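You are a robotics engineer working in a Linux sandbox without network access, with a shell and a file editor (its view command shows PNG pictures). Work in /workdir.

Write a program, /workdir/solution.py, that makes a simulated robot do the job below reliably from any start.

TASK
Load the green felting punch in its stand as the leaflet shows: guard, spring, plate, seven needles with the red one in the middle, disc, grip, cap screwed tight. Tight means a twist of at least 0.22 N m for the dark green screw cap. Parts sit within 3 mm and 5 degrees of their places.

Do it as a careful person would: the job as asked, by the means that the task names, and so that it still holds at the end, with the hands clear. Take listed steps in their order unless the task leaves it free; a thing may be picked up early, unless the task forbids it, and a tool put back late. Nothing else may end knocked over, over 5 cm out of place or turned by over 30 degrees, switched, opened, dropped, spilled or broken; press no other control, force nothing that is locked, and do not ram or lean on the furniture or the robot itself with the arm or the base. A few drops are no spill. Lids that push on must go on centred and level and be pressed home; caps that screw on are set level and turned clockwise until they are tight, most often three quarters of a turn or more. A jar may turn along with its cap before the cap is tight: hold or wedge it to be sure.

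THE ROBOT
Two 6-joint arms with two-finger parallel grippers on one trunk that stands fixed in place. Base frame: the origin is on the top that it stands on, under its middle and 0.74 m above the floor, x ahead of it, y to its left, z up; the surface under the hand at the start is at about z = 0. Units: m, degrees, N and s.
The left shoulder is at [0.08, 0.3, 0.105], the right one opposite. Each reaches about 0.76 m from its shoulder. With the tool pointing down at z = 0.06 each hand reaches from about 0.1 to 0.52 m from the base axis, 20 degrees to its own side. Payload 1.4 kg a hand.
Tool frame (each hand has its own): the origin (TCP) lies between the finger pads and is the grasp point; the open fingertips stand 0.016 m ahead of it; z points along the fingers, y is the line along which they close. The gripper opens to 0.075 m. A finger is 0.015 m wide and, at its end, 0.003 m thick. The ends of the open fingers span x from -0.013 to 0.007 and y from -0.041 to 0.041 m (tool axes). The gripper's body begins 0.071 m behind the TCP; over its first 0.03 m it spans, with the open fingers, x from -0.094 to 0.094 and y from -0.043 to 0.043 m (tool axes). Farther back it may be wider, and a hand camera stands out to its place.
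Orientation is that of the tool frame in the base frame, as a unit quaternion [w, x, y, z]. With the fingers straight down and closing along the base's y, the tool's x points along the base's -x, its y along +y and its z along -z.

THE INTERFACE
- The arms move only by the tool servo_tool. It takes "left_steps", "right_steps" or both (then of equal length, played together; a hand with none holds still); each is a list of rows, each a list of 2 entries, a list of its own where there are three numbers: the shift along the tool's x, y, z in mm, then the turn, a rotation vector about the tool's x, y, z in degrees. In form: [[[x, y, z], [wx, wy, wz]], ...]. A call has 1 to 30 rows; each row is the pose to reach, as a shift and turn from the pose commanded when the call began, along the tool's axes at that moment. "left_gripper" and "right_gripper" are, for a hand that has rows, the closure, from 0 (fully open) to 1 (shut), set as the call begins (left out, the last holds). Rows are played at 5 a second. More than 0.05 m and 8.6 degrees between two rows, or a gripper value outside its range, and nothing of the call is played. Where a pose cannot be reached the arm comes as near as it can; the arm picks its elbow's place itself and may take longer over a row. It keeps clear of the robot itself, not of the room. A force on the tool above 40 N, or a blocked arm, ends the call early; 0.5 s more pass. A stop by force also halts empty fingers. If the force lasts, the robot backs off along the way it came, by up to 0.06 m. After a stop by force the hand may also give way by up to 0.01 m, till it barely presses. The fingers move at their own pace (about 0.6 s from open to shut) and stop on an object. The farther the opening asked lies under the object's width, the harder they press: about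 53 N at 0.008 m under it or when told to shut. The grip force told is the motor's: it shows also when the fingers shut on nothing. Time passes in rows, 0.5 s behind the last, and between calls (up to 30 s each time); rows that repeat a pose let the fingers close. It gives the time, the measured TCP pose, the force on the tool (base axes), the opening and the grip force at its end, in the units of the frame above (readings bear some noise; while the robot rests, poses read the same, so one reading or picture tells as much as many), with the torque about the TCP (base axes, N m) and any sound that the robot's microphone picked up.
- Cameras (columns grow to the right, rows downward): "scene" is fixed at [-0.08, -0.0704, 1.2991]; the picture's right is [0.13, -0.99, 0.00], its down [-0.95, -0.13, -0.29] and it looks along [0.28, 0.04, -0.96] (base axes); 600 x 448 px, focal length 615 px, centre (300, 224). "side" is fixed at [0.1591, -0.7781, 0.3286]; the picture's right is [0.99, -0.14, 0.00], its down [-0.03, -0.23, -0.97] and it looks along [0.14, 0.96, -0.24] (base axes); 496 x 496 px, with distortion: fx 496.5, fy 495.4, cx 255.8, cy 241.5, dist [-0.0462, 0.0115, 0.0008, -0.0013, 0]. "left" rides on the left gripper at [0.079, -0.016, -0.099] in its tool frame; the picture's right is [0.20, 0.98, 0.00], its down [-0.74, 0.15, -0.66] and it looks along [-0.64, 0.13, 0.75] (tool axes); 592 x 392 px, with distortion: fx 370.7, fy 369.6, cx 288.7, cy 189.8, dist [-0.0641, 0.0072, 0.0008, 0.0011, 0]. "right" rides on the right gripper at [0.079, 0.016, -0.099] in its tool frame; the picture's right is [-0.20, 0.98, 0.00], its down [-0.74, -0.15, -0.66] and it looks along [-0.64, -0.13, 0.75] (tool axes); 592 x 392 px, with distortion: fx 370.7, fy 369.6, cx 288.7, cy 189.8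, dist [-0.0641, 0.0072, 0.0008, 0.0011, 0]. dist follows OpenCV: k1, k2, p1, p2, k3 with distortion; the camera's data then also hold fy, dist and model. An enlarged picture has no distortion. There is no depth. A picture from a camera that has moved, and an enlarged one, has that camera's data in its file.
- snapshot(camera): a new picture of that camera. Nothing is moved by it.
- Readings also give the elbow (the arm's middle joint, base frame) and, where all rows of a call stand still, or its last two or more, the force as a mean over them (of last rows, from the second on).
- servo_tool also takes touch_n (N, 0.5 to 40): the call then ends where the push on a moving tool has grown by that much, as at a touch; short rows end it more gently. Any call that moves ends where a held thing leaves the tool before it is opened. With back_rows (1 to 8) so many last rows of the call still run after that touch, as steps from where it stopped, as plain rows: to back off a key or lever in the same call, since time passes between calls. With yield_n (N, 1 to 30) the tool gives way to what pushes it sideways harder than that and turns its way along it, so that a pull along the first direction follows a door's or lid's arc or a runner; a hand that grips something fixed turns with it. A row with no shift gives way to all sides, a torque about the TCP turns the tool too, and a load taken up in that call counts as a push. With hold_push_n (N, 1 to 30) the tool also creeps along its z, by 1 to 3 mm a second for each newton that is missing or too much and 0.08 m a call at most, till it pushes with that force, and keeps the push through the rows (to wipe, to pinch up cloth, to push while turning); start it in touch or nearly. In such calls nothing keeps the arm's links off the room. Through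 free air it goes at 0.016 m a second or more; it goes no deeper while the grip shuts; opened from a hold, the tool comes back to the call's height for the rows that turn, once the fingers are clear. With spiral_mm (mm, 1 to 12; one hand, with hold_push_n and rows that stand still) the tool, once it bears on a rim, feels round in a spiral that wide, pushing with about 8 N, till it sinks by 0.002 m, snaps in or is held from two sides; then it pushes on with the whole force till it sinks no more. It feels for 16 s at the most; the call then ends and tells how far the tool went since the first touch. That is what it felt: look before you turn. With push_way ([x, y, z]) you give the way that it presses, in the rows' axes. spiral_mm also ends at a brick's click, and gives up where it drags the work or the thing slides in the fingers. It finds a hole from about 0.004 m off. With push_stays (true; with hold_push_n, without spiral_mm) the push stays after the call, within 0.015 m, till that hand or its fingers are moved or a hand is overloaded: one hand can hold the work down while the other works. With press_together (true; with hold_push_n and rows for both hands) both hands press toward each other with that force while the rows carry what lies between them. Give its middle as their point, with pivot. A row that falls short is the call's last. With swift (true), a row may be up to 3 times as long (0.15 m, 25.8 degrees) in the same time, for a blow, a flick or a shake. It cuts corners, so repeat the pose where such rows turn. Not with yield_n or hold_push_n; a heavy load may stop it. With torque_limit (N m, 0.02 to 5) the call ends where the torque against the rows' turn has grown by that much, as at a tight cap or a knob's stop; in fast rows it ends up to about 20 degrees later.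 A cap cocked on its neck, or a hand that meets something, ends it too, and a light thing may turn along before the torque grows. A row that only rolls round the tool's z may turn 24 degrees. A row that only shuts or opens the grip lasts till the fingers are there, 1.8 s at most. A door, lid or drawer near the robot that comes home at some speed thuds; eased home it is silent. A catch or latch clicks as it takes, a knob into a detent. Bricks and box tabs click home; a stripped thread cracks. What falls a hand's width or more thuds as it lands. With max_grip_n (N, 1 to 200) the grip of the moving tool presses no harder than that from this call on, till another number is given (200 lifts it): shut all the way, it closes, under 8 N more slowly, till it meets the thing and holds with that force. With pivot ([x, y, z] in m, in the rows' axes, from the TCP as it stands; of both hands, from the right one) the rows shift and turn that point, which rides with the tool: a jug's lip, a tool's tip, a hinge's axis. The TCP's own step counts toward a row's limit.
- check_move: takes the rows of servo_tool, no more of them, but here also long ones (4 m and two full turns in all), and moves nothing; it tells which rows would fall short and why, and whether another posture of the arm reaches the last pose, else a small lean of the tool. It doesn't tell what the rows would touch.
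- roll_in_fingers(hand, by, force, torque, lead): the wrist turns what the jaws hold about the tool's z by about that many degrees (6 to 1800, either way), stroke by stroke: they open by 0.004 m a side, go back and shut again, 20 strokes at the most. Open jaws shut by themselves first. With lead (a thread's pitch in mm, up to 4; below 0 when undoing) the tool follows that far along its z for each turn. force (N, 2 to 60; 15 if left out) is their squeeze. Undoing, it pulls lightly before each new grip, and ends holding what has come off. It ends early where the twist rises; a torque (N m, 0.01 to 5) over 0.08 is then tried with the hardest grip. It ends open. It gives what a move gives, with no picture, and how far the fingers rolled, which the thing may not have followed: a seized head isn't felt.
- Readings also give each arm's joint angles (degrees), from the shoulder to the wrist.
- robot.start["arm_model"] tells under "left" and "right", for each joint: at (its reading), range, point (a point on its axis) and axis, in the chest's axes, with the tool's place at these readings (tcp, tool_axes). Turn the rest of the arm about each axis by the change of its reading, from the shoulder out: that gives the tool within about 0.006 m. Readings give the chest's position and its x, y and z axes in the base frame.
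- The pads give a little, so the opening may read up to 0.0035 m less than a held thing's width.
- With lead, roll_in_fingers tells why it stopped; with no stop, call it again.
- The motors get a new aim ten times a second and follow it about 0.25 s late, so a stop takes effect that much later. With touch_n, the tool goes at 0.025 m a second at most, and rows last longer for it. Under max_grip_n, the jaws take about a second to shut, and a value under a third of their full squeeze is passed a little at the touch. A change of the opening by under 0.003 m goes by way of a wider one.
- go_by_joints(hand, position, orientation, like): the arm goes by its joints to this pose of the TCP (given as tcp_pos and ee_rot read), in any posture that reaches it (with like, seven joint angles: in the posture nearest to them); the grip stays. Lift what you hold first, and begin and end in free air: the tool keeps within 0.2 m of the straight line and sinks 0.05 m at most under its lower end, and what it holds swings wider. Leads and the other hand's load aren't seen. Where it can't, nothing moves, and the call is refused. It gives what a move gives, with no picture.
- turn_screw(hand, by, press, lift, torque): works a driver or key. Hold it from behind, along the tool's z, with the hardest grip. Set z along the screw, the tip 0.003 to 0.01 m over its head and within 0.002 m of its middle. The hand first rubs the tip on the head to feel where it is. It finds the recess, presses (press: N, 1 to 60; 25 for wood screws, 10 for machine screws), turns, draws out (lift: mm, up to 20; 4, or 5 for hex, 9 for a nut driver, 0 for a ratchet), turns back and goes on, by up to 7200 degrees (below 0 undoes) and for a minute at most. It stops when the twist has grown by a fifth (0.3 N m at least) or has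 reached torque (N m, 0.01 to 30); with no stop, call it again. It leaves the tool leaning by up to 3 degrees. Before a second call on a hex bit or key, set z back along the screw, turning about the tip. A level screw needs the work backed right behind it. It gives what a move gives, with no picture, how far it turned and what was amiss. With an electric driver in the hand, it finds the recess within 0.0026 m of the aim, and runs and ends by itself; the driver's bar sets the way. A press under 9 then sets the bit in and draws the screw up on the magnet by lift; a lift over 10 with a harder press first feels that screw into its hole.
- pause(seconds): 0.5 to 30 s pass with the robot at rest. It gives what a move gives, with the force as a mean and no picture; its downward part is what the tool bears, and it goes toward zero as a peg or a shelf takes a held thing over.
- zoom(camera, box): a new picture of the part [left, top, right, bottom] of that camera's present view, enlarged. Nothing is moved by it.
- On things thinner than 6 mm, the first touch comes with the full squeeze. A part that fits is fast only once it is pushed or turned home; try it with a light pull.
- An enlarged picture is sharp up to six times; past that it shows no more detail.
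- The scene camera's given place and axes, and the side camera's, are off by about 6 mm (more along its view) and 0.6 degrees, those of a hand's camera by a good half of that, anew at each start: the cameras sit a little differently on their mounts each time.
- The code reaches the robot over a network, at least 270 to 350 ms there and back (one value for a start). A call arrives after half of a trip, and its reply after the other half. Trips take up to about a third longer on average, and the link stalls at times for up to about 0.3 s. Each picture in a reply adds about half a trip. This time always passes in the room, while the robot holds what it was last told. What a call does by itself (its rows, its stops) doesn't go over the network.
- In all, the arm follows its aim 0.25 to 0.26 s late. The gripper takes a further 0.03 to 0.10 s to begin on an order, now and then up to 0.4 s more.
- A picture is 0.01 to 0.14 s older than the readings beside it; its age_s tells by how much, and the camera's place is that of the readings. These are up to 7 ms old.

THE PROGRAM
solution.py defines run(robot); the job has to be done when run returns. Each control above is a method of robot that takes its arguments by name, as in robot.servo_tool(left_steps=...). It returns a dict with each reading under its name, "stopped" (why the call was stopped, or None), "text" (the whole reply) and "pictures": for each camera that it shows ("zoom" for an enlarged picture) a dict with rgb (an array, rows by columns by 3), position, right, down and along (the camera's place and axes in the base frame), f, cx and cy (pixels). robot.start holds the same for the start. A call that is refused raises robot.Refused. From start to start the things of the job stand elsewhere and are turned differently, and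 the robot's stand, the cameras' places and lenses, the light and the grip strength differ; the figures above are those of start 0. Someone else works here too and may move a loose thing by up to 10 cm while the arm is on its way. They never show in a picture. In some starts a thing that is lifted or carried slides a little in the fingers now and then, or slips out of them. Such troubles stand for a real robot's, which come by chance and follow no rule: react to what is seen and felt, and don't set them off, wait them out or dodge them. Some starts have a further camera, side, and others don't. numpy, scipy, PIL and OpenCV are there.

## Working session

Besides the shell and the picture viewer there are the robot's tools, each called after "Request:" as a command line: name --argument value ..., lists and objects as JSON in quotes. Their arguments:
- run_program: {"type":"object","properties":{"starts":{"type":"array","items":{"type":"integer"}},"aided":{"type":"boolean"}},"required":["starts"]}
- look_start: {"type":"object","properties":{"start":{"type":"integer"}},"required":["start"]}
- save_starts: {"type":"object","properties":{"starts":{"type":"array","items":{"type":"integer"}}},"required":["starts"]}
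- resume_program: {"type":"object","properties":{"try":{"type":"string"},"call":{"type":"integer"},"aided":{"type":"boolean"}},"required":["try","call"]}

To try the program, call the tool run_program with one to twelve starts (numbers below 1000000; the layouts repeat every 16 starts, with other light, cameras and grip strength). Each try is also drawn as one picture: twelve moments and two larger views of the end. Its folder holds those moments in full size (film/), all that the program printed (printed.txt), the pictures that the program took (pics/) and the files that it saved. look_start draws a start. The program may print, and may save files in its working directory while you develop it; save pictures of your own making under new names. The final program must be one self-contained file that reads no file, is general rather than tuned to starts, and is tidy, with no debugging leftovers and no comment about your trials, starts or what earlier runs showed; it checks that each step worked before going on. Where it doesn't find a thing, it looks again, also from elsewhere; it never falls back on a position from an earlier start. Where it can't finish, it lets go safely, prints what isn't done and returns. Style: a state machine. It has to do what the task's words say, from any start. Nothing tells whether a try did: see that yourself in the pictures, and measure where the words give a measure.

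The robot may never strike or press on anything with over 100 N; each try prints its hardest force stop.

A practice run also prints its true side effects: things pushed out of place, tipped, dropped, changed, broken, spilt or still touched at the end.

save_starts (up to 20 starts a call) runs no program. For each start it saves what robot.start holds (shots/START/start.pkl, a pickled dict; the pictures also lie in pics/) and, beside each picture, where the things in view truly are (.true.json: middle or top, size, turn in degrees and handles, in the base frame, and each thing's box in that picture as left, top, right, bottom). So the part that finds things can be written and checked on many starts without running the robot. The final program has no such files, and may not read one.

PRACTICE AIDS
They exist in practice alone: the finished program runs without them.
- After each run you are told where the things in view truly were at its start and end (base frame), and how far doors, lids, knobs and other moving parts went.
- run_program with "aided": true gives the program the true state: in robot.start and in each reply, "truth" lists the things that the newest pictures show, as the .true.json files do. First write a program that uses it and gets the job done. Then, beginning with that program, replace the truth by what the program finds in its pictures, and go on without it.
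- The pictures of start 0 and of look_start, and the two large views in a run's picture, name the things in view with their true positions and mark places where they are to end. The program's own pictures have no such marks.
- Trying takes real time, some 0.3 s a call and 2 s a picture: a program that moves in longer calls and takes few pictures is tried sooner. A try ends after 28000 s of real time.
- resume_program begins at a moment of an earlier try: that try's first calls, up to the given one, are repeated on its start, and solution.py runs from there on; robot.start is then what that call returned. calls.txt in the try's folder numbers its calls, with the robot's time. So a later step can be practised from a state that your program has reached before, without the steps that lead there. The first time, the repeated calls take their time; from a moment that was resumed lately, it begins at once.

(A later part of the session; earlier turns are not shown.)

```bash
cd /workdir && sed -n 1,420p src/job.py
```

```text
@dataclass(frozen=True)
class Part:
    """A part of the punch. Heights are those of its foot above the table."""

    name: str
    shape: object
    width: float    # between the jaws
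    bite: float     # how far the fingertips reach below its top
    stages: tuple   # heights on its way in, each with how well it has to be centred there, if it is in sight
    seat: float     # where it rests when it is home
    period: float = 0    # the turn after which it looks the same again, if it is not simply round
    hole: int = 0      # its place among the plate's holes
    inside: bool = False    # whether it is held by spreading the fingers in it

    def loose(self, play):
        """The opening at which the jaws stand off it by so much in all."""
        return max(self.width - play, 0) if self.inside else self.width + play

    def fills(self, opening):
        """Whether jaws that press with this opening hold it."""
        low, high = (-6, SPREAD - 0.7) if self.inside else (-4, 2)
        return max(self.width + low, 0.35) < opening < self.width + high

    @property
    def mouth(self):
        return self.stages[0][0]


NEEDLE_STAGES = ((104, 0.9), (91, 1.2), (70, 1.5))
PARTS = {part.name: part for part in (
    Part("guard", GUARD, 14.5, 7.0, ((96, 1.0), (62, 0.6), (48, None)), 20, inside=True),
    Part("spring", SPRING, 32.6, 8.0, ((96, 0.8), (78, 0.9)), 55, period=360),
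    Part("plate", PLATE, 39.2, 10.0, ((96, 0.6), (80.5, 1.0)), 80, period=60),
    Part("red needle", NEEDLE, 2.0, 12.0, NEEDLE_STAGES, 23),
    *(Part(f"needle {hole}", NEEDLE, 2.0, 12.0, NEEDLE_STAGES, 23, hole=hole) for hole in range(1, 7)),
    Part("disc", DISC, 32.8, 8.0, ((108.5, 0.45), (102.5, 0.6)), 102),
    Part("grip", GRIP, 50.4, 13.0, ((120, 1.0), (96, 0.5), (84, 1.0), (61, 1.2)), 60),
    Part("cap", CAP, 49.0, 24.0, ((121, 1.2), (108, 0.8), (96, 0.7), (89, 1.0)), 89, period=22.5))}
FINGERTIP = np.array([[5.0, 0.0, 16.7], [-5.8, 0.0, 16.1]])
SLANTS = [(lean, 0) for lean in range(5, 46, 5)]
AWKWARD_SLANTS = list(itertools.product(range(-40, 0, 5), range(-12, 13, 6)))
CRUISE = 58.0
CAP_BITE = 24.0
PITCH = 3.0
TRIAL_LIFT = 16.0
NEEDLE_LIFT = 88.0
SPREAD = 5.0
SQUEEZE = 25.0
PRESS_DEPTH = 16.0
TIGHT = 0.48
CAP_HOME = 80.0
FREE_TURN = 960.0
RETRIES = 5


def grasp_pose(top, bite, heading, lean, roll=0):
    """The tool pose whose fingertips reach by bite below the top of an upright part, centred on its axis."""
    axes = hand_axes(heading, lean)
    patch = FINGERTIP.mean(0) - np.array([0.17, 0, 0.47]) * bite
    T = pose(axes, np.r_[(top - axes @ patch)[:2], top[2] - bite - (FINGERTIP @ axes[2]).min()])
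    return moved(T, np.r_[0, 0, 0, np.cross(axes[:, 1], UP) * np.radians(roll)], top - UP * bite) if roll else T


def drawn_up(T, height):
    """A tool pose lifted by a height in the plane of its jaws."""
    way = UP - T[:3, 1] * T[2, 1]
    return shifted(T, way / way[2] * height)


def balls_round(shape, T):
    count = int(shape.high / max(2 * shape.radius, 10)) + 1
    centres = line((0, 0, 0), (0, 0, shape.high), count)[0]
    return np.c_[apply(T, centres), np.full(count, np.hypot(shape.radius, shape.high / count / 2))]


class Job:
    """The state machine. Each state is a method that returns the name of the next."""

    def __init__(self, robot):
        self.rig = Rig(robot)
        self.state = "prepare"
        self.places = {}
        self.fitted = {}
        self.bare = self.needles = None
        self.tried = collections.defaultdict(list)
        self.rack_levels = collections.defaultdict(list)
        self.arm = self.held = self.turn = self.caught = self.slot = self.stroke = None
        self.troubles = collections.Counter()
        self.offered = self.released = False
        self.turned = 0.0
        self.tight = False

    @property
    def part(self):
        return next((part for part in PARTS.values() if part.name not in self.fitted), None)

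    @property
    def source(self):
        """The thing on the table that is needed next."""
        if "barrel" not in self.places:
            return "barrel"
        return "rack" if self.part.shape is NEEDLE else self.part.name

    @property
    def hopeless(self):
        return self.troubles[len(self.fitted)] > RETRIES

    def blocks(self, without=None):
        """The obstacles on the table."""
        mast = upright(np.mean([arm.errors[6:9] for arm in self.rig.arms], 0) * [1, 1, 0])
        blocks = [Block(mast, (0, 0), 48, 45), Block(mast, (0, 0), 38, 115),
                  Block(shifted(mast, [-70, 0, 0]), (65, 0), 26, 900)]
        if without is None:
            blocks.append(Block(np.eye(4), (2000, 2000), 0, CRUISE - 20))
        for name, T in self.places.items():
            if name == "barrel":
                blocks += [Block(T, (41, 61), 0, 12), Block(T, (37, 44), 0, 56)]
                blocks += [Block(T, (0, 0), 26, self.stack().high)] if without != name else []
            elif name == "rack":
                blocks += [Block(T, (26, 112), 0, 8), Block(T, (16, 110), 0, 46)]
                blocks += [Block(T, (2, 90), 3, 88)] if without != name else []
            elif name == "leaflet":
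                blocks.append(Block(T @ pose(rot([0, 0.42, 0]), [0, 0, 0]) @ upright([30, 0, 0]), (30, 212), 0, 300))
            elif name != without:
                blocks.append(Block(T, (0, 0), PARTS[name].shape.radius, PARTS[name].shape.high))
        return blocks

    def stack(self):
        """What shows of the stand and the punch, in the barrel's frame."""
        shown = {"plate": PLATE, "disc": DISC, "grip": GRIP, "cap": PLAIN_CAP}
        parts = [(shown[name], T) for name, T in self.fitted.items() if name in shown]
        return Group([(STAND, np.eye(4)), (BARREL, np.eye(4)), *parts])

    def screens(self, without):
        """The shapes that may hide a thing from a camera, with their poses."""
        shapes = {"barrel": self.stack(), "rack": RACK, "cap": CAP, "plate": PLATE}
        return [*((Jaws(arm.opening), arm.tool()) for arm in self.rig.arms),
                *((shapes[name], T) for name, T in self.places.items() if name in shapes and name != without)]

    def park(self):
        for arm in self.rig.arms:
            self.rig.travel(arm, arm.rest, self.blocks())

    def prepare(self):
        """Place each hand's camera on its hand by the sight of the open fingers."""
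        for arm in self.rig.arms:
            view = self.rig.look(arm, arm.tool()[:3, 3], 40)
            view.T = arm.told_mount
            T, support = find(view, Jaws(arm.opening), np.eye(4), tilt=0.35, spin=0.35, span=12, depths=range(-9, 10, 3))
            note("mount", arm.side, T[:3, 3], support); show("mount", [view], [(Jaws(arm.opening), T)])  #dev
            arm.mount = inv(T) @ arm.told_mount
            self.rig.travel(arm, arm.rest, [Block(np.eye(4), (2000, 2000), 0, 90)])
        return "survey"

    def vacant(self, point):
        """Whether nothing that is known stands at a point of the table."""
        balls = np.array([[*point, 0.0]])
        behind = "leaflet" in self.places and oblong(*apply(inv(self.places["leaflet"]), point)[:2] - [300, 0], (300, 260))
        return (not behind and all(block.clearance(balls) > 8 for block in self.blocks("table"))
                and all(np.linalg.norm(point[:2] - arm.kin.base) > 60 for arm in self.rig.arms))

    def spot(self, overview, tiles, close_up):
        """Note the places of the things not yet placed that one camera's views show."""
        for name in ("leaflet", "barrel", "rack", "grip", "cap", "plate", "disc", "guard", "spring"):
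            if name in self.places or name in self.fitted:
                continue
            if name == "leaflet":
                T = find_leaflet(overview)
            elif name == "rack":
                T = find_rack(overview)
                T = T if T is None else find_standing(close_up(T, 130), (RACK, RACK_FOOT), T, range(-6, 7, 2))
            else:
                T = find_round(name, tiles, self.vacant)
            if name == "barrel" and T is not None:
                T = find_standing(close_up(T, 90), (STAND, STAND_FOOT, BARREL), T, range(-90, 90, 4))
            if T is not None:
                self.places[name] = T

    def survey(self):
        """Find the things on the table with the scene camera, the arms out of its way."""
        self.park()
        zoom = functools.partial(self.rig.zoom, "scene", camera_pose(self.rig.lenses["scene"]))
        self.places = {name: T for name, T in self.places.items() if name == "barrel"}
        self.needles = None
        tiles = [zoom([x, y, 0], 165) for x in (60, 330) for y in (-220, 30, 280)]
        overview = zoom([250, 30, 0], 450)
        self.spot(overview, tiles, lambda T, radius: zoom(apply(T, UP * 40), radius))
        self.bare = bare_spots(overview)
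        return "calibrate" if "barrel" in self.places else "search"

    def search(self):
        """Look over the table with the hands' cameras for what the scene camera has not shown."""
        rig, wanted = self.rig, self.source
        blocks = [*self.blocks(), Block(np.eye(4), (2000, 2000), 0, 100)]
        for x, y in itertools.product((20, 180, 340), (-240, -80, 80, 240)):
            arm, target = rig.arms[y < 0], np.array([x, y, 0.0])
            with contextlib.suppress(Trouble):
                other = rig.other(arm)
                rig.travel(arm, rig.vantage(arm, [target], lambda b, e, d: abs(e - 68) / 10 + abs(d - 340) / 40,
                                            blocks, rig.bulk(other, other.rest), extent=60), blocks)
                rig.grip(arm, 75)
                view = rig.look(arm, target, 1000)
                self.spot(view, [view], lambda T, radius: view)
                show("search", [view])  #dev
            if wanted in self.places:
                return "calibrate"
        raise Trouble(f"the {wanted} is nowhere to be seen")

    def calibrate(self):
        """Learn each arm's errors by looking at the barrel from several sides."""
        rig, barrel = self.rig, self.places["barrel"]
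        target = apply(barrel, [0, 0, 78])
        for arm in (arm for arm in rig.arms if len(arm.sightings) < 4):
            radial = bearing(target[:2] - arm.kin.base)
            for swerve, slope, far in ((0, 44, 250), (0, 52, 170), (-35, 36, 190), (0, 28, 240), (35, 40, 180)):
                first = not arm.sightings
                q = rig.vantage(arm, [target], lambda b, e, d: abs(b - radial - swerve) / 20 + abs(e - slope) / 10 + abs(d - far) / 40,
                                self.blocks(), rig.bulk(rig.other(arm)), berth=30 if first else 18)
                rig.travel(arm, q, self.blocks())
                view = rig.look(arm, target, 85 if first else 45)
                T, support = find(view, BARREL, barrel, spin=10, span=60 if first else 20, tilts=(-6, 0, 6) if first else (0,),
                                  spins=(-7, 0, 7) if first else (0,), depths=range(-24, 25, 8) if first else range(-8, 9, 4))
                note("calibrate", arm.side, q, apply(T, [0, 0, 78]) - target, np.degrees(rotvec(T[:3, :3])), support); show("cal", [view], [(BARREL, T)])  #dev
                if support > 0.5:
                    arm.learn(T, barrel, 85, spin=1.0)
            note("errors", arm.side, arm.errors, arm.misfit(arm.errors)[10:].reshape(-1, 6).std(0))  #dev
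            if len(arm.sightings) < 4:
                raise Trouble(f"the {arm.side} camera does not find the barrel")
            rig.travel(arm, arm.rest, self.blocks())
        return "choose"

    def choose(self):
        if self.part is None:
            return "tighten"
        if self.source not in self.places:
            return "search"
        if self.part.shape is not NEEDLE:
            return "pick"
        return "read_rack" if self.needles is None else "draw"

    def plan_place(self, arm, part, held):
        """The room that a hand has at best with a held part over the barrel, and the part's turn that gives it."""
        rig, barrel = self.rig, self.places["barrel"]
        other, options = rig.other(arm), []
        bulk, blocks = rig.bulk(other, other.rest), self.blocks("barrel")
        straight = bearing(barrel[:2, 3] - arm.kin.base) - bearing(held[1, :2]) + 90 - bearing(barrel[:2, 0])
        turns = straight + np.sign(arm.kin.base[1]) * np.array([0, -15, 15, -30, 30, -45, 45])
        if part.shape is PLATE:
            turns = turns + wrap(30 - turns, 60)
        for rank, turn in enumerate(turns):
            postures = [arm.solve(barrel @ upright(self.aside(part) + UP * height, turn) @ inv(held))
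                        for height in (part.mouth + 20, part.stages[-1][0])]
            room = min(15, *(min(rig.room(arm, q, blocks, part.loose(10), bulk), arm.kin.margin(q)) for q in postures))
            options.append((room - 0.5 * rank, turn))
            if room >= 15:
                break
        return max(options)

    def plan_grasp(self, part, top, lift, blocks, across):
        """The arm and the way (heading, lean, roll) to take a part: one that can also fit it, if there is any."""
        rig, options, best = self.rig, [], (np.inf,)
        for arm, heading, slant in itertools.product(rig.arms, range(-180, 180, 10), SLANTS + AWKWARD_SLANTS):
            reach, (lean, roll) = top[:2] - arm.kin.base, slant
            cost = abs(lean - 20) / 5 if slant in SLANTS else np.inf if part.shape is NEEDLE else 14 + abs(roll) / 4
            cost += abs(wrap(heading - bearing(reach))) / 30 + max(np.linalg.norm(reach) - 330, 0) / 60
            cost += 0 if across is None else max(abs(wrap(heading - across, 180)) - 35, 0) / 10
            cost += sum(3 for side, (h, n, r) in self.tried[part.name]
                        if side == arm.side and abs(wrap(h - heading)) <= 20 and abs(n - lean) <= 5 and r == roll)
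            options.append((cost, arm, (heading, *slant)))
        for cost, arm, way in sorted(options, key=lambda option: option[0]):
            if cost >= best[0]:
                break
            T, other = grasp_pose(top, part.bite, *way), rig.other(arm)
            postures = [arm.solve(drawn_up(T, height)) for height in (0, lift)]
            margin = min(map(arm.kin.margin, postures))
            if margin < 4:
                continue
            room = min(rig.room(arm, q, blocks, part.loose(12), rig.bulk(other, other.rest)) for q in postures)
            sight = np.linspace([*(drawn_up(T, CRUISE - 10) @ arm.mount)[:3, 3], 0], [*top, 8], 12)
            cost += 0.1 * max(10 - room, 0) ** 2 + 0.02 * max(12 - margin, 0) ** 2
            cost += 2 * any(block.clearance(sight) < 0 for block in blocks)
            if room > 0 and cost < best[0] and way[1:] in SLANTS:
                room = self.plan_place(arm, part, inv(T) @ upright(top - UP * part.shape.high))[0] - 3
                cost += 0.03 * max(12 - room, 0) ** 2
            if room > 0 and cost < best[0]:
                best = cost, arm, way
        if len(best) == 1:
            raise Trouble(f"no hand can take the {part.name}")
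        note("grasp plan", part.name, best[0], best[1].side, best[2])  #dev
        return best[1:]

    def approach(self, part, top, lift, blocks, across=None):
        """Bring an open hand over a part, in another way if one was tried before. Returns the way to take it."""
        rig = self.rig
        for _ in range(8):
            arm, way = self.plan_grasp(part, top, lift, blocks, across)
            self.tried[part.name].append((arm.side, way))
            grasp, other = grasp_pose(top, part.bite, *way), rig.other(arm)
            hover = drawn_up(grasp, part.bite + max(20, CRUISE - top[2]))
            postures = [arm.solve(T) for T in (hover, drawn_up(grasp, -3), drawn_up(grasp, lift))]
            if min(gap(rig.bulk(arm, q)[:-len(LIMBS) + 1], rig.bulk(other)) for q in postures) < 55:
                rig.travel(other, other.rest, self.blocks())
            rig.grip(arm, part.loose(12))
            self.arm = arm
            postures += [arm.solve(shifted(grasp, off)) for off in circle(8, -5, 6)[0]]
            if rig.try_travel(arm, postures[0], self.blocks()) and rig.allowed(arm, postures):
                return way
        raise Trouble(f"the robot is in its own way at the {part.name}")

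    def take(self, part, T, way, lift):
        """Close the hand on a part that stands at T, and lift it."""
        rig, arm, shape = self.rig, self.arm, part.shape
        grasp = grasp_pose(apply(T, [0, 0, shape.high]), part.bite, *way)
        over = drawn_up(grasp, part.bite + 5)
        rig.line(arm, over, pace=6)
        rig.trim(arm, over, FINGERTIP[0], within=1.5)
        rig.line(arm, drawn_up(arm.tool(), (grasp - arm.tool())[2, 3]), pace=3, free=False)
        if (arm.tool() - grasp)[2, 3] > 4:
            raise Trouble(f"the fingers do not get down to the {part.name}")
        rig.trim(arm, grasp, FINGERTIP[0], within=0.7 if shape is NEEDLE else 1.0, turned=(2.5, 2.5, 9))
        note("at grasp", (inv(grasp) @ arm.tool())[:3, 3], np.degrees(rotvec((inv(grasp) @ arm.tool())[:3, :3])))  #dev
        self.held = inv(arm.tool()) @ T
        self.held[1, 3] -= apply(self.held, UP * shape.high)[1]
        rig.grip(arm, part.width + SPREAD if part.inside else 0, force=SQUEEZE)
        note("gripped", arm.opening)  #dev
        if not part.fills(arm.opening):
            raise Trouble(f"the jaws have not got hold of the {part.name}")
        arm.load = balls_round(shape, self.held)
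        self.places.pop(part.name, None)
        rig.line(arm, drawn_up(arm.tool(), lift), pace=4 if shape is NEEDLE else 10)

    def pick(self):
        """Take a loose part from the table."""
        rig, part = self.rig, self.part
        shape, known = part.shape, self.places[part.name]
        way = self.approach(part, apply(known, [0, 0, shape.high]), CRUISE, self.blocks(part.name))
        arm, screens = self.arm, self.screens(part.name)
        view = rig.look(arm, apply(known, [0, 0, shape.high / 2]), 45)
        spins = np.arange(12) * part.period / 12 if part.period else (0,)
        T, support = find(view, shape, known, screens, tilt=0.5, spin=0.01 + part.period, span=25,
                          depths=range(-15, 16, 5), spins=spins, keep=5)
        note("seen", part.name, (T - known)[:3, 3], tilt_of(T), support); show("see " + part.name, [view], [(shape, T)], screens)  #dev
        if support < 0.42:
            raise Trouble(f"the {part.name} is not where it was")
        if support > 0.55 and shape is not SPRING:
            in_hand = inv(arm.tool()) @ T
            arm.learn(T, pose(levelled(T), known[:3, 3]), shape.high, doubt=3.0)
            T = arm.tool() @ in_hand
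            foot = T[:3, 3]
        else:
            foot = standing(view, T, shape.high)[:3, 3]
        self.take(part, pose(levelled(T), foot), way, CRUISE)
        return "carry" if way[1:] in SLANTS else "set_down"

    def set_down(self):
        """Stand the held part on a free spot, from where it can be taken in a better way."""
        rig, arm, part, blocks, options = self.rig, self.arm, self.part, self.blocks("table"), []
        for (x, y), swerve in itertools.product(self.bare, range(-75, 76, 25)):
            reach = [x, y] - arm.kin.base
            if 170 < np.linalg.norm(reach) < 330 and x > 60 and abs(y) < 300:
                T = upright([x, y, 2], bearing(reach) + swerve + 90 - bearing(self.held[1, :2])) @ inv(self.held)
                space = min(block.clearance(np.array([[x, y, 0, part.shape.radius]])) for block in blocks)
                if space > 20 and arm.kin.margin(arm.solve(raised(T, CRUISE))) > 5:
                    room = rig.room(arm, arm.solve(T), blocks, part.loose(12))
                    options.append((min(room, space / 2, 20) - abs(swerve) / 30, T, [x, y, 0]))
        if not options:
            raise Trouble(f"there is no free spot for the {part.name}")
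        _, T, spot = max(options, key=lambda option: option[0])
        self.offered = False
        note("set down", spot)  #dev
        rig.travel(arm, arm.solve(raised(T, CRUISE)), self.blocks())
        rig.line(arm, T, pace=5, free=False)
        self.let_go(CRUISE + part.shape.high)
        if part.shape is NEEDLE:
            return "clear"
        self.places[part.name] = upright(spot)
        self.tried.pop(part.name)
        return "clear" if self.hopeless else "pick"

    def let_go(self, height):
        """Free the part from the jaws and lift the fingertips to a height."""
        rig, arm = self.rig, self.arm
        rig.grip(arm, self.part.loose(8))
        arm.load = arm.load[:0]
        rig.line(arm, drawn_up(arm.tool(), height - apply(arm.tool(), FINGERTIP)[:, 2].min()), pace=8)

    def rack_view(self, arm, point, radius, slots):
        """A view of a point of the rack, and the rack's pose in it."""
        view = self.rig.look(arm, apply(self.places["rack"], point), radius)
        shape = Group([(RACK, np.eye(4)), *((NEEDLE if k in slots else EMPTY_SLOT, upright(slot)) for k, slot in enumerate(SLOTS))])
        T, support = find(view, shape, self.places["rack"], self.screens("rack"), tilt=0.02, spin=3, span=12,
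                          depths=(-5, 0, 5), spins=(-2, 0, 2))
        note("rack", arm.side, (T - self.places["rack"])[:3, 3], apart(T, self.places["rack"])[1], tilt_of(T), support); show("rack", [view], [(shape, T)], self.screens("rack"))  #dev
        if support < 0.4:
            raise Trouble("the rack is not where it was")
        return view, T

    def standing_rack(self, arm, point, radius, slots):
        """The same for a rack that stands: one view tells its distance poorly, so all of an arm's views set its level."""
        view, T = self.rack_view(arm, point, radius, slots)
        self.rack_levels[arm.side].append(T[2, 3])
        seen, level = apply(T, point), np.clip(np.median(self.rack_levels[arm.side]), -4.5, 4.5)
        return view, shifted(T, view.on_level(view.project(seen), point[2] + level) - seen)

    def read_rack(self):
        """See which slots of the rack hold a needle, and which of these is red."""
        rig, rack = self.rig, self.places["rack"]
        across = bearing(rack[:2, 0]) + (0, 20, -20)[self.troubles[len(self.fitted)] % 3]
        arm = min(rig.arms, key=lambda arm: np.linalg.norm(rack[:2, 3] - arm.kin.base))
        other = rig.other(arm)
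        rig.travel(other, other.rest, self.blocks())
        rig.grip(arm, 14)
        q = rig.vantage(arm, apply(rack, SLOTS + UP * NEEDLE.high),
                        lambda b, e, d: abs(wrap(b - across, 180)) / 20 + abs(e - 40) / 10 + abs(d - 215) / 40,
                        self.blocks(), rig.bulk(other), extent=12)
        rig.travel(arm, q, self.blocks())
        view, T = self.standing_rack(arm, UP * 65, 90, range(len(SLOTS)))
        self.places["rack"], self.needles = upright(T[:3, 3] * [1, 1, 0], bearing(T[:2, 0])), {}
```

```bash
cd /workdir && sed -n 420,839p src/job.py
```

```text
        self.places["rack"], self.needles = upright(T[:3, 3] * [1, 1, 0], bearing(T[:2, 0])), {}
        for k, slot in enumerate(SLOTS):
            needle, (support,) = find_needle([view], T @ upright(slot), 40, 75, span=3, swing=5)
            red, green, _ = np.median(needle_colours(view, needle, np.arange(PAINT + 2, 75)), 0)
            note(" slot", k, support, red, green, _, apply(inv(T) @ needle, [0, 0, 70]) - slot)  #dev
            if support > 0.3:
                self.needles[k] = green < 0.55 * red
        return "draw"

    def draw(self):
        """Take a needle in the rack, draw it a little way out, and see that the rack stays down."""
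        part, rack = self.part, self.places["rack"]
        slots = [k for k, red in self.needles.items() if red == (part.hole == 0)]
        if not slots:
            raise Trouble(f"the rack does not hold the {part.name}")
        self.slot = slot = SLOTS[slots[0]]
        hole = np.r_[slot[:2], RACK.high]
        way = self.approach(part, apply(rack, slot + UP * NEEDLE.high), NEEDLE_LIFT, self.blocks("rack"), bearing(rack[:2, 0]))
        arm = self.arm
        view, rack = self.standing_rack(arm, hole, 55, self.needles)
        T, (support,) = find_needle([view], rack @ upright(slot), 40, 75, span=3, swing=5)
        note("needle", slots[0], apply(inv(rack) @ T, [0, 0, 70]) - slot, tilt_of(T), support); show("see needle", [view], [(NEEDLE, T)], [(RACK, rack)])  #dev
        if support < 0.3:
            raise Trouble(f"the {part.name} is not in its slot")
        del self.needles[slots[0]]
        self.take(part, upright(apply(T, [0, 0, 45]) - UP * 45), way, TRIAL_LIFT)
        with contextlib.suppress(Trouble):
            view, after = self.rack_view(arm, hole, 55, self.needles)
            was, now = apply(rack, hole), apply(after, hole)
            note("after lift", now - was, np.linalg.norm(np.cross(now - was, unit(was - view.eye))), arm.opening, arm.force)  #dev
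            if np.linalg.norm(np.cross(now - was, unit(was - view.eye))) < 3:
                return "draw_out"
        self.rig.line(arm, drawn_up(arm.tool(), (T - arm.tool() @ self.held)[2, 3]), pace=3, free=False)
        return "hold_rack"

    def draw_out(self):
        """Lift a needle that slides freely in its slot clear of the rack."""
        self.rig.line(self.arm, raised(self.arm.tool(), NEEDLE_LIFT - TRIAL_LIFT), pace=6)
        return "carry"

    def plan_press(self):
        """Where on the rack, and in which ways, the other hand can hold it down beside the held needle; best first."""
        rig, arm, rack, options = self.rig, self.arm, self.places["rack"], []
        other = rig.other(arm)
        bulk = np.vstack([rig.bulk(arm, arm.solve(raised(arm.tool(), lift))) for lift in np.linspace(0, NEEDLE_LIFT, 3)])
        blocks = [*self.blocks("rack"), *(Block(rack @ upright(SLOTS[k]), (0, 0), 2, NEEDLE.high) for k in self.needles)]
        for along, swerve, lean in itertools.product(np.linspace(-102, 102, 15), range(-60, 61, 10), range(0, 46, 9)):
            point, ends = np.array([0, along, RACK.high]), RACK_FOOT.half[1] * np.array([-1, 1])
            lever = max((self.slot[1] - ends) / (along - ends))
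            way = bearing(apply(rack, point)[:2] - other.kin.base) + swerve, lean
            postures = [other.solve(grasp_pose(apply(rack, point), -height, *way)) for height in (12, 60)]
            if lever < 4 and (room := min(rig.room(other, q, blocks, 0, bulk) for q in postures)) > 4:
                options.append((lever - min(room, 12) / 6 + abs(lean - 20) / 40, point, way))
        note("press plan", len(options), min(options, key=lambda option: option[0], default=None))  #dev
        return [option[1:] for option in sorted(options, key=lambda option: option[0])]

    def hold_rack(self):
        """Draw a needle that sticks in its slot while the other hand's fingertips hold the rack down."""
        rig, arm, other = self.rig, self.arm, self.rig.other(self.arm)
        try:
            rig.grip(other, 0)
            for point, way in self.plan_press()[:12:3]:
                hover = other.solve(grasp_pose(apply(self.places["rack"], point), -60, *way))
                if rig.try_travel(other, hover, self.blocks(), alone=True):
                    break
            else:
                raise Trouble("no hand can hold the rack down")
            press = grasp_pose(apply(self.standing_rack(other, point, 70, self.needles)[1], point), 0, *way)
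            rig.trim(other, raised(press, 55), FINGERTIP[0], within=1.5)
            rig.line(other, raised(press, -PRESS_DEPTH), pace=4, free=False)
            note("pressed", (other.tool() - press)[:3, 3], other.force)  #dev
        except Trouble:
            self.let_go(CRUISE + RACK.high)
            raise
        clear = raised(arm.tool(), NEEDLE_LIFT)
        stopped = rig.line(arm, clear, pace=3, free=False)
        note("pulled", (arm.tool() - clear)[:3, 3], arm.force, (other.tool() - press)[:3, 3], other.force)  #dev
        stuck = stopped or (clear - arm.tool())[2, 3] > 12
        if stuck:
            rig.line(arm, raised(clear, -NEEDLE_LIFT), pace=4, free=False)
            self.let_go(CRUISE + RACK.high)
        rig.line(other, raised(press, 60), pace=6, free=False)
        if stuck:
            raise Trouble(f"the {self.part.name} sticks in the rack")
        return "carry"

    def aside(self, part):
        """How far a part's place lies off the barrel's axis."""
        return apply(self.fitted["plate"], HOLES[part.hole]) * [1, 1, 0] if part.hole else np.zeros(3)

    def goal(self, height):
        """The pose of the present part at a height over its place."""
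        return self.places["barrel"] @ upright(self.aside(self.part) + UP * height, self.turn)

    def watch(self, target, postures):
        """The posture in which the other hand's camera sees a target from the side, clear of the working arm."""
        rig, arm = self.rig, self.arm
        other, bulk = rig.other(arm), np.vstack([rig.bulk(arm, q) for q in postures])
        own = bearing(target - (arm.tool(postures[0]) @ arm.mount)[:3, 3])
        if other.opening < 70:
            rig.grip(other, 75)
        sight = target - (other.tool() @ other.mount)[:3, 3]
        if (abs(wrap(bearing(sight) - own, 180)) > 55 and np.linalg.norm(sight) < 240
                and rig.sees(other, other.q, target, 28, bulk) and rig.room(other, other.q, (), other=bulk) > 5):
            return other.q + other.slack
        return rig.vantage(other, [target], lambda b, e, d: abs(abs(wrap(b - own)) - 90) / 20 + abs(e - 30) / 12 + d / 80,
                           self.blocks(), bulk, extent=38)

    def carry(self):
        """Bring the part over its place, and the other hand's camera beside it."""
        rig, arm, part = self.rig, self.arm, self.part
        load, arm.load = arm.load, arm.load[:0]
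        room, self.turn = self.plan_place(arm, part, self.held)
        arm.load = load
        note("place room", room)  #dev
        if not self.holding():
            raise Trouble(f"the {part.name} has slipped out of the hand")
        if room < -8 and part.shape is not NEEDLE:
            self.troubles[len(self.fitted)] += 1
            return "set_down"
        if room < -8:
            raise Trouble(f"the {part.name} cannot be held over the barrel")
        postures = [arm.solve(self.goal(height) @ inv(self.held)) for height in (part.mouth + 17, part.stages[-1][0])]
        other, watch = rig.other(arm), self.watch(self.goal(part.mouth + part.shape.high / 5)[:3, 3], postures)
        if rig.room(other, watch, ()) < 12:
            if rig.room(arm, postures[0], ()) < 5:
                rig.travel(other, other.rest, self.blocks())
            rig.travel(arm, postures[0], self.blocks())
        rig.travel(other, watch, self.blocks())
        rig.travel(arm, postures[0], self.blocks())
        rig.travel(other, watch, self.blocks())
        return "insert"

    def register(self, arm, view, others):
        """Set an arm's errors right by the sight of the punch, if enough of that is in the picture."""
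        barrel, stack = self.places["barrel"], self.stack()
        if len(visible_outline(view, stack, barrel, others)[0]) < 60:
            return
        T, support = find(view, stack, barrel, others, tilt=0.1, spin=0.1, span=8, depths=(0,))
        if support > 0.4 and self.part and self.part.shape in (NEEDLE, DISC):
            T = fit([view], PLATE, T @ self.fitted["plate"], [*others, (BARREL, T)], tilt=0.1, spin=5.0,
                    reaches=(0.7, 0.35, 0.15))[0]
            if arm is self.arm:
                self.fitted["plate"] = upright(UP * PARTS["plate"].seat, bearing((inv(barrel) @ T)[:2, 0]))
            T = T @ inv(self.fitted["plate"])
        shift = apply(barrel, UP * 95) - apply(T, UP * 95)
        note("  register", arm.side, shift, support)  #dev
        if support < min(0.24 + 0.025 * np.linalg.norm(shift), 0.5):
            show("lost", [view], [(stack, T)], others)  #dev
            raise Trouble(f"the {arm.side} camera does not find the barrel")
        arm.errors[6:9] += shift
        view.T = shifted(view.T, shift)

    def barrel_views(self, low, high, others=()):
        """Both hands' views of the punch between two heights, the working hand's first."""
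        others, views = [*others, *((Jaws(arm.opening), arm.tool()) for arm in self.rig.arms)], []
        radius = max((high - low) / 2 + 8, 46 if "disc" in self.fitted else 38)
        for arm in (self.arm, self.rig.other(self.arm)):
            views.append(self.rig.look(arm, apply(self.places["barrel"], UP * (low + high) / 2), radius))
            self.register(arm, views[-1], others)
        return views

    def measure(self):
        """See where the held part is. Returns its pose."""
        arm, part, shape = self.arm, self.part, self.part.shape
        if not self.holding():
            raise Trouble(f"the {part.name} has slipped out of the hand")
        guess = arm.tool() @ self.held
        top = apply(guess, [0, 0, shape.high - (part.bite if shape is NEEDLE else 0)])[2]
        views = self.barrel_views(70, top, [(shape, guess)])
        guess = arm.tool() @ self.held
        others = [(self.stack(), self.places["barrel"]), (Jaws(arm.opening if part.inside else part.width), arm.tool())]
        if shape is NEEDLE:
            T, support = find_needle(views, guess, max(2, 106 - guess[2, 3]), shape.high - part.bite - 1)
        else:
            found, pinch = [], apply(guess, UP * (shape.high - part.bite / 2))
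            for swing in np.radians([0, -6, 6, -12, 12, -18, 18]):
                trial = moved(guess, np.r_[0, 0, 0, arm.tool()[:3, 1] * swing], pinch)
                found.append(find_in_pair(views, shape, trial, others, tilt=3, spin=0.01 + part.period, span=8, keep=2))
                if np.mean(found[-1][1]) > 0.62:
                    break
            T, support = max(found, key=lambda item: sum(item[1]))
        note("measure", part.name, "foot", (T - self.goal(0))[:3, 3], "tilt", np.degrees(T[:2, 2]), "change", (T - guess)[:3, 3], np.array(support), arm.opening, true_place(part, self)); show("measure " + part.name, views, [(shape, T), others[0]], others)  #dev
        if min(support) < 0.25:
            raise Trouble(f"the {part.name} is not seen in the hand")
        self.held = inv(arm.tool()) @ T
        if shape is not PLATE:
            self.turn += bearing((inv(guess) @ T)[:2, 0])
        return T

    def centre(self, height, within):
        """Centre the held part over its place, its foot at about a height. Returns the true height."""
        arm, part = self.arm, self.part
        outside = height == part.mouth
        point = UP * min(part.mouth - height, part.shape.high) * (part.shape in (GUARD, SPRING, NEEDLE))
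        turned = np.array([1.3, 1.3, 1.2 if part.shape is PLATE else 12.0])
        for attempt in range(6):
            if attempt or outside:
                self.rig.trim(arm, self.goal(height) @ inv(self.held), apply(self.held, point), 0.8 * within, turned)
            T = self.measure()
            if T[2, 3] > height + 5 and not outside:
                raise Trouble(f"the {part.name} does not go in")
            slack = 1 + 0.25 * max(attempt - 1, 0)
            askew = apart(T, self.goal(0))[1] if part.shape is PLATE else tilt_of(T)
            if np.linalg.norm((apply(T, point) - self.goal(0)[:3, 3])[:2]) < within * slack and askew < 2 * slack:
                return T[2, 3]
            height = height if outside else T[2, 3]
        raise Trouble(f"the {part.name} does not come to the middle")

    def insert(self):
        """Lower the part into its place stage by stage, centring it at each, and let it go."""
        rig, arm, part = self.rig, self.arm, self.part
        self.offered = True
        self.measure()
        rig.line(arm, self.goal(part.mouth + 0.5) @ inv(self.held), pace=3)
        now = part.mouth
        for height, within in part.stages:
            if height < part.mouth:
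                rig.line(arm, raised(arm.tool(), height - now), pace=max(2.0, (now - height) / 8), free=False)
                note("lowered", (arm.tool() @ self.held - self.goal(0))[:3, 3], arm.force)  #dev
            now = self.centre(height, within) if within else (arm.tool() @ self.held)[2, 3]
            if now > height + 5:
                raise Trouble(f"the {part.name} does not go in")
        self.released = True
        self.let_go(max(self.stack().high, now + part.shape.high, part.seat + part.shape.high) + 12)
        return "check"

    def find_released(self, views):
        """The pose of a round part that was let go, home or caught on its way there; None if it does not show."""
        part, screens, found = self.part, self.screens(self.part.name), []
        spins = {SPRING: np.arange(0, 360, 15), CAP: np.arange(0, 22.5, 2.8), PLATE: np.arange(-20, 21, 4)}.get(part.shape, [0])
        snags = np.arange(part.mouth - 4, max(part.seat + 3, 84 - part.shape.high), -2)
        for height in (*snags, part.seat):
            tilts = [np.zeros(3)] if height == part.seat else [np.zeros(3), *circle(0.09, 0, 6)[0]]
            trials = [moved(self.goal(height) @ upright([0, 0, 0], spin), np.r_[0, 0, 0, tilt],
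                            self.goal(height + part.shape.high)[:3, 3]) for tilt in tilts for spin in spins]
            T, support = fit(views, part.shape, best_match(views, part.shape, trials, screens), screens,
                             shift=1, tilt=2, spin=0.01 + part.period)
            found.append((sum(support) / max(np.count_nonzero(support), 1) + 0.2 * (height == part.seat), T))
        note("  hypotheses", np.array([s for s, _ in found]))  #dev
        support, T = max(found, key=lambda item: item[0])
        return T if support > 0.53 else None

    def find_released_needle(self, views):
        """The pose of a needle that was let go, by the paint on its head; None if it does not show."""
        seat, rim = self.goal(self.part.seat), apply(self.places["barrel"], circle(18.6, 105)[0])

        def paint(points):
            return np.array([warmth(view.sample(view.project(apply(seat, points))))
                             - np.median(warmth(view.sample(view.project(rim)))) for view in views])

        lifts = np.arange(1, 52)
        painted = paint(np.outer(NEEDLE.high + lifts, UP)).min(0) > 0.2
        note("  paint", paint(HEAD).max(1), lifts[painted])  #dev
        if paint(HEAD).max(1).mean() > 0.13:
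            return raised(seat, painted.argmin()) if painted[:5].all() else seat
        return raised(seat, lifts[painted].max()) if painted.sum() > 12 else None

    def check(self):
        """See that the part sits in its place. The guard does when it has dropped out of sight."""
        rig, arm, part, barrel = self.rig, self.arm, self.part, self.places["barrel"]
        seat, target = self.goal(part.seat), apply(barrel, UP * 95)
        radial = bearing(target[:2] - arm.kin.base)
        for swerve in (0, -25, 25):
            if swerve:
                q = rig.vantage(arm, [target], lambda b, e, d: abs(b - radial - swerve) / 20 + abs(e - 65) / 6 + d / 80,
                                self.blocks(), rig.bulk(rig.other(arm)))
                rig.travel(arm, q, self.blocks())
            views = self.barrel_views(65, max(part.seat + part.shape.high, 110), [(part.shape, seat)])
            T = self.find_released_needle(views) if part.shape is NEEDLE else self.find_released(views)
            T = seat if T is None and part.shape is GUARD and self.released else T
            show("placed " + part.name, views, [(part.shape, seat if T is None else T)], [(BARREL, barrel)])  #dev
            if T is not None:
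                break
        self.offered = self.released = False
        if T is None:
            raise Trouble(f"the {part.name} is not in the punch")
        note("placed", part.name, (T - self.goal(0))[:3, 3], tilt_of(T), apart(T, seat)[1], true_place(part, self))  #dev
        if T[2, 3] > part.seat + 2.2 or (apart(T, seat)[1] if part.shape is PLATE else tilt_of(T)) > 4:
            self.caught, self.offered = T, True
            return "retake"
        self.fitted[part.name] = upright((inv(barrel) @ seat)[:3, 3], bearing((inv(barrel) @ T)[:2, 0]))
        return "choose"

    def retake(self):
        """Lift a part that has not gone home off the punch again."""
        part, axes = self.part, self.arm.tool()[:3, :3]
        self.troubles[len(self.fitted)] += 1
        if self.hopeless:
            return "clear"
        self.rig.grip(self.arm, part.loose(12))
        way = bearing(axes[:2, 1]) - 90, 180 - tilt_of(axes)
        self.take(part, self.caught, way, part.mouth + 17 - self.caught[2, 3])
        return "carry"

    def plan_strokes(self, top):
        """The arm, lean and headings of the best clockwise stroke round the cap."""
        rig, options, blocks = self.rig, [], self.blocks("barrel")
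        for arm, lean in itertools.product(rig.arms, range(0, 31, 5)):
            other, stroke = rig.other(arm), []
            bulk, radial = rig.bulk(other, other.rest), bearing(top[:2] - arm.kin.base)
            for heading in radial + np.arange(90, -91, -10):
                postures = [arm.solve(grasp_pose(top, bite, heading, lean)) for bite in (CAP_BITE + 5, -18)]
                free = min(rig.room(arm, q, blocks, 65, bulk) for q in postures) > 15
                stroke = [*stroke[-10:], heading] if free else []
                if stroke:
                    options.append((len(stroke) - lean / 10 - abs(np.mean(stroke) - radial) / 100, arm, lean, stroke))
        return max(options, key=lambda option: option[0])[1:]

    def round_cap(self, heading, bite=CAP_BITE):
        """The tool pose round the cap for a heading."""
        top = apply(self.places["barrel"] @ self.fitted["cap"], UP * CAP.high)
        return grasp_pose(top, bite, heading, self.stroke[0])

    def see_cap(self):
        """Measure how far down the cap has got. Returns its pose."""
        barrel = self.places["barrel"]
        views = self.barrel_views(60, 135)
        others = [(GRIP, barrel @ upright(UP * PARTS["grip"].seat)), (Jaws(self.arm.opening), self.arm.tool())]
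        T, support = find_in_pair(views, CAP, barrel @ self.fitted["cap"], others, tilt=3, spin=22.5, span=4, keep=2,
                                  spins=np.arange(0, 22.5, 2.8))
        note("cap", (T - barrel)[:3, 3], tilt_of(T), wrap(bearing(T[:2, 0]), 22.5), np.array(support), true_place(PARTS["cap"], self), [(t["yaw"], t["tilt"]) for t in DEV["last"].get("truth", []) if t["name"] in (NAMES["cap"], NAMES["barrel"])]); show("cap", views, [(CAP, T)], others)  #dev
        if min(support) < 0.25:
            raise Trouble("the cap is not seen on the barrel")
        self.fitted["cap"] = upright(UP * T[2, 3], bearing((inv(barrel) @ T)[:2, 0]))
        return T

    def tighten(self):
        """Bring an open hand round the cap, and the other hand's camera beside it."""
        rig = self.rig
        top = apply(self.places["barrel"] @ self.fitted["cap"], UP * CAP.high)
        self.arm, *self.stroke = self.plan_strokes(top)
        arm, other, headings = self.arm, rig.other(self.arm), self.stroke[1]
        note("strokes", arm.side, self.stroke[0], headings[0], headings[-1])  #dev
        postures = [arm.solve(self.round_cap(heading, bite)) for bite in (-15, CAP_BITE) for heading in headings]
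        bulk = np.vstack([rig.bulk(arm, q) for q in postures])
        watch = rig.vantage(other, [top - UP * 35], lambda b, e, d: abs(e - 22) / 10 + d / 80, self.blocks(), bulk)
        rig.travel(other, watch, self.blocks())
        rig.grip(arm, 65)
        rig.travel(arm, postures[0], self.blocks())
        rig.travel(other, watch, self.blocks())
        self.see_cap()
        rig.line(arm, self.round_cap(headings[0]), pace=5)
        return "screw"

    def screw(self):
        """Turn the cap clockwise by one stroke, near the end of its thread bit by bit until the twist is enough."""
        rig, arm, (_, (first, *_, last)) = self.rig, self.arm, self.stroke
        rig.take_hold(arm)
        rig.trim(arm, self.round_cap(first), np.zeros(3), within=0.8)
        rig.grip(arm, 0, force=SQUEEZE + 5)
        if not PARTS["cap"].fills(arm.opening):
            raise Trouble("the jaws have not got hold of the cap")
        heading, twist = first, 0.0
        while heading > last and twist < TIGHT:
            free_turn = min(FREE_TURN - self.turned, (self.fitted["cap"][2, 3] - CAP_HOME) * 360 / PITCH + heading - first)
            turn = min(max(free_turn, 5), heading - last)
            headings = np.linspace(heading, heading - turn, int(turn / 4) + 2)[1:]
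            heading, self.turned = heading - turn, self.turned + turn
            if stopped := rig.follow(arm, [arm.solve(self.round_cap(h, CAP_BITE + 1 + (first - h) * PITCH / 360))
                                           for h in headings], free=False):
                raise Trouble(f"the {arm.side} arm was stopped: {stopped}")
            twist = arm.moment[2]
            note(" turned", self.turned, heading - bearing(arm.tool()[:2, 1]) + 90, "F", arm.force, "M", arm.moment, arm.opening)  #dev
        self.fitted["cap"] = self.fitted["cap"] @ upright(UP * (heading - first) * PITCH / 360, heading - first)
        rig.grip(arm, 65)
        if twist >= TIGHT or self.turned > FREE_TURN + 720:
            self.tight = twist >= TIGHT
            return "prove"
        rig.follow(arm, [arm.solve(self.round_cap(h)) for h in np.linspace(heading, first, 16)])
        self.see_cap()
        return "screw"

    def prove(self):
        """See that the cap has become tight at the end of its thread, and not by catching on the way."""
        self.rig.line(self.arm, raised(self.arm.tool(), CAP_BITE + 15))
        if self.see_cap()[2, 3] > CAP_HOME + 2.5:
            self.tight = False
            raise Trouble("the cap has not come down")
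        return "clear"

    def holding(self):
        return self.arm is not None and len(self.arm.load) > 0 and self.part.fills(self.arm.opening)

    def recover(self):
        """Lift the hand clear after a trouble; go on with what it still holds, or else look afresh."""
        rig, arm = self.rig, self.arm
        if arm is not None:
            if not self.holding():
                arm.load = arm.load[:0]
                rig.grip(arm, (self.part or PARTS["cap"]).loose(12))
            with contextlib.suppress(Trouble):
                for _ in range(12):
                    if min(block.clearance(arm.hand(arm.tool())) for block in self.blocks()) < 8:
                        rig.line(arm, raised(arm.tool(), 15), pace=4)
        if self.holding():
            stuck = self.troubles[len(self.fitted)] % 2 == 0 and self.part.shape is not NEEDLE
            return "set_down" if stuck or self.hopeless else "carry"
        if self.hopeless or self.tight:
            return "clear"
        return "check" if self.offered else "survey"

    def clear(self):
        self.park()


def run(robot):
    job = Job(robot)
    job = resumed(job, robot)  #dev
    while job.state:
        if checkpoint(job): break  #dev
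        try:
            job.state = getattr(job, job.state)()
        except (Trouble, robot.Refused) as trouble:
            note("TROUBLE", job.state, trouble)  #dev
            job.troubles[len(job.fitted)] += 1
            job.state = "recover" if job.troubles[len(job.fitted)] < RETRIES + 4 else None
    left = [name for name in PARTS if name not in job.fitted] + ["tightening the cap"] * (not job.tight)
    if left:
        print("Not done:", ", ".join(left))
```

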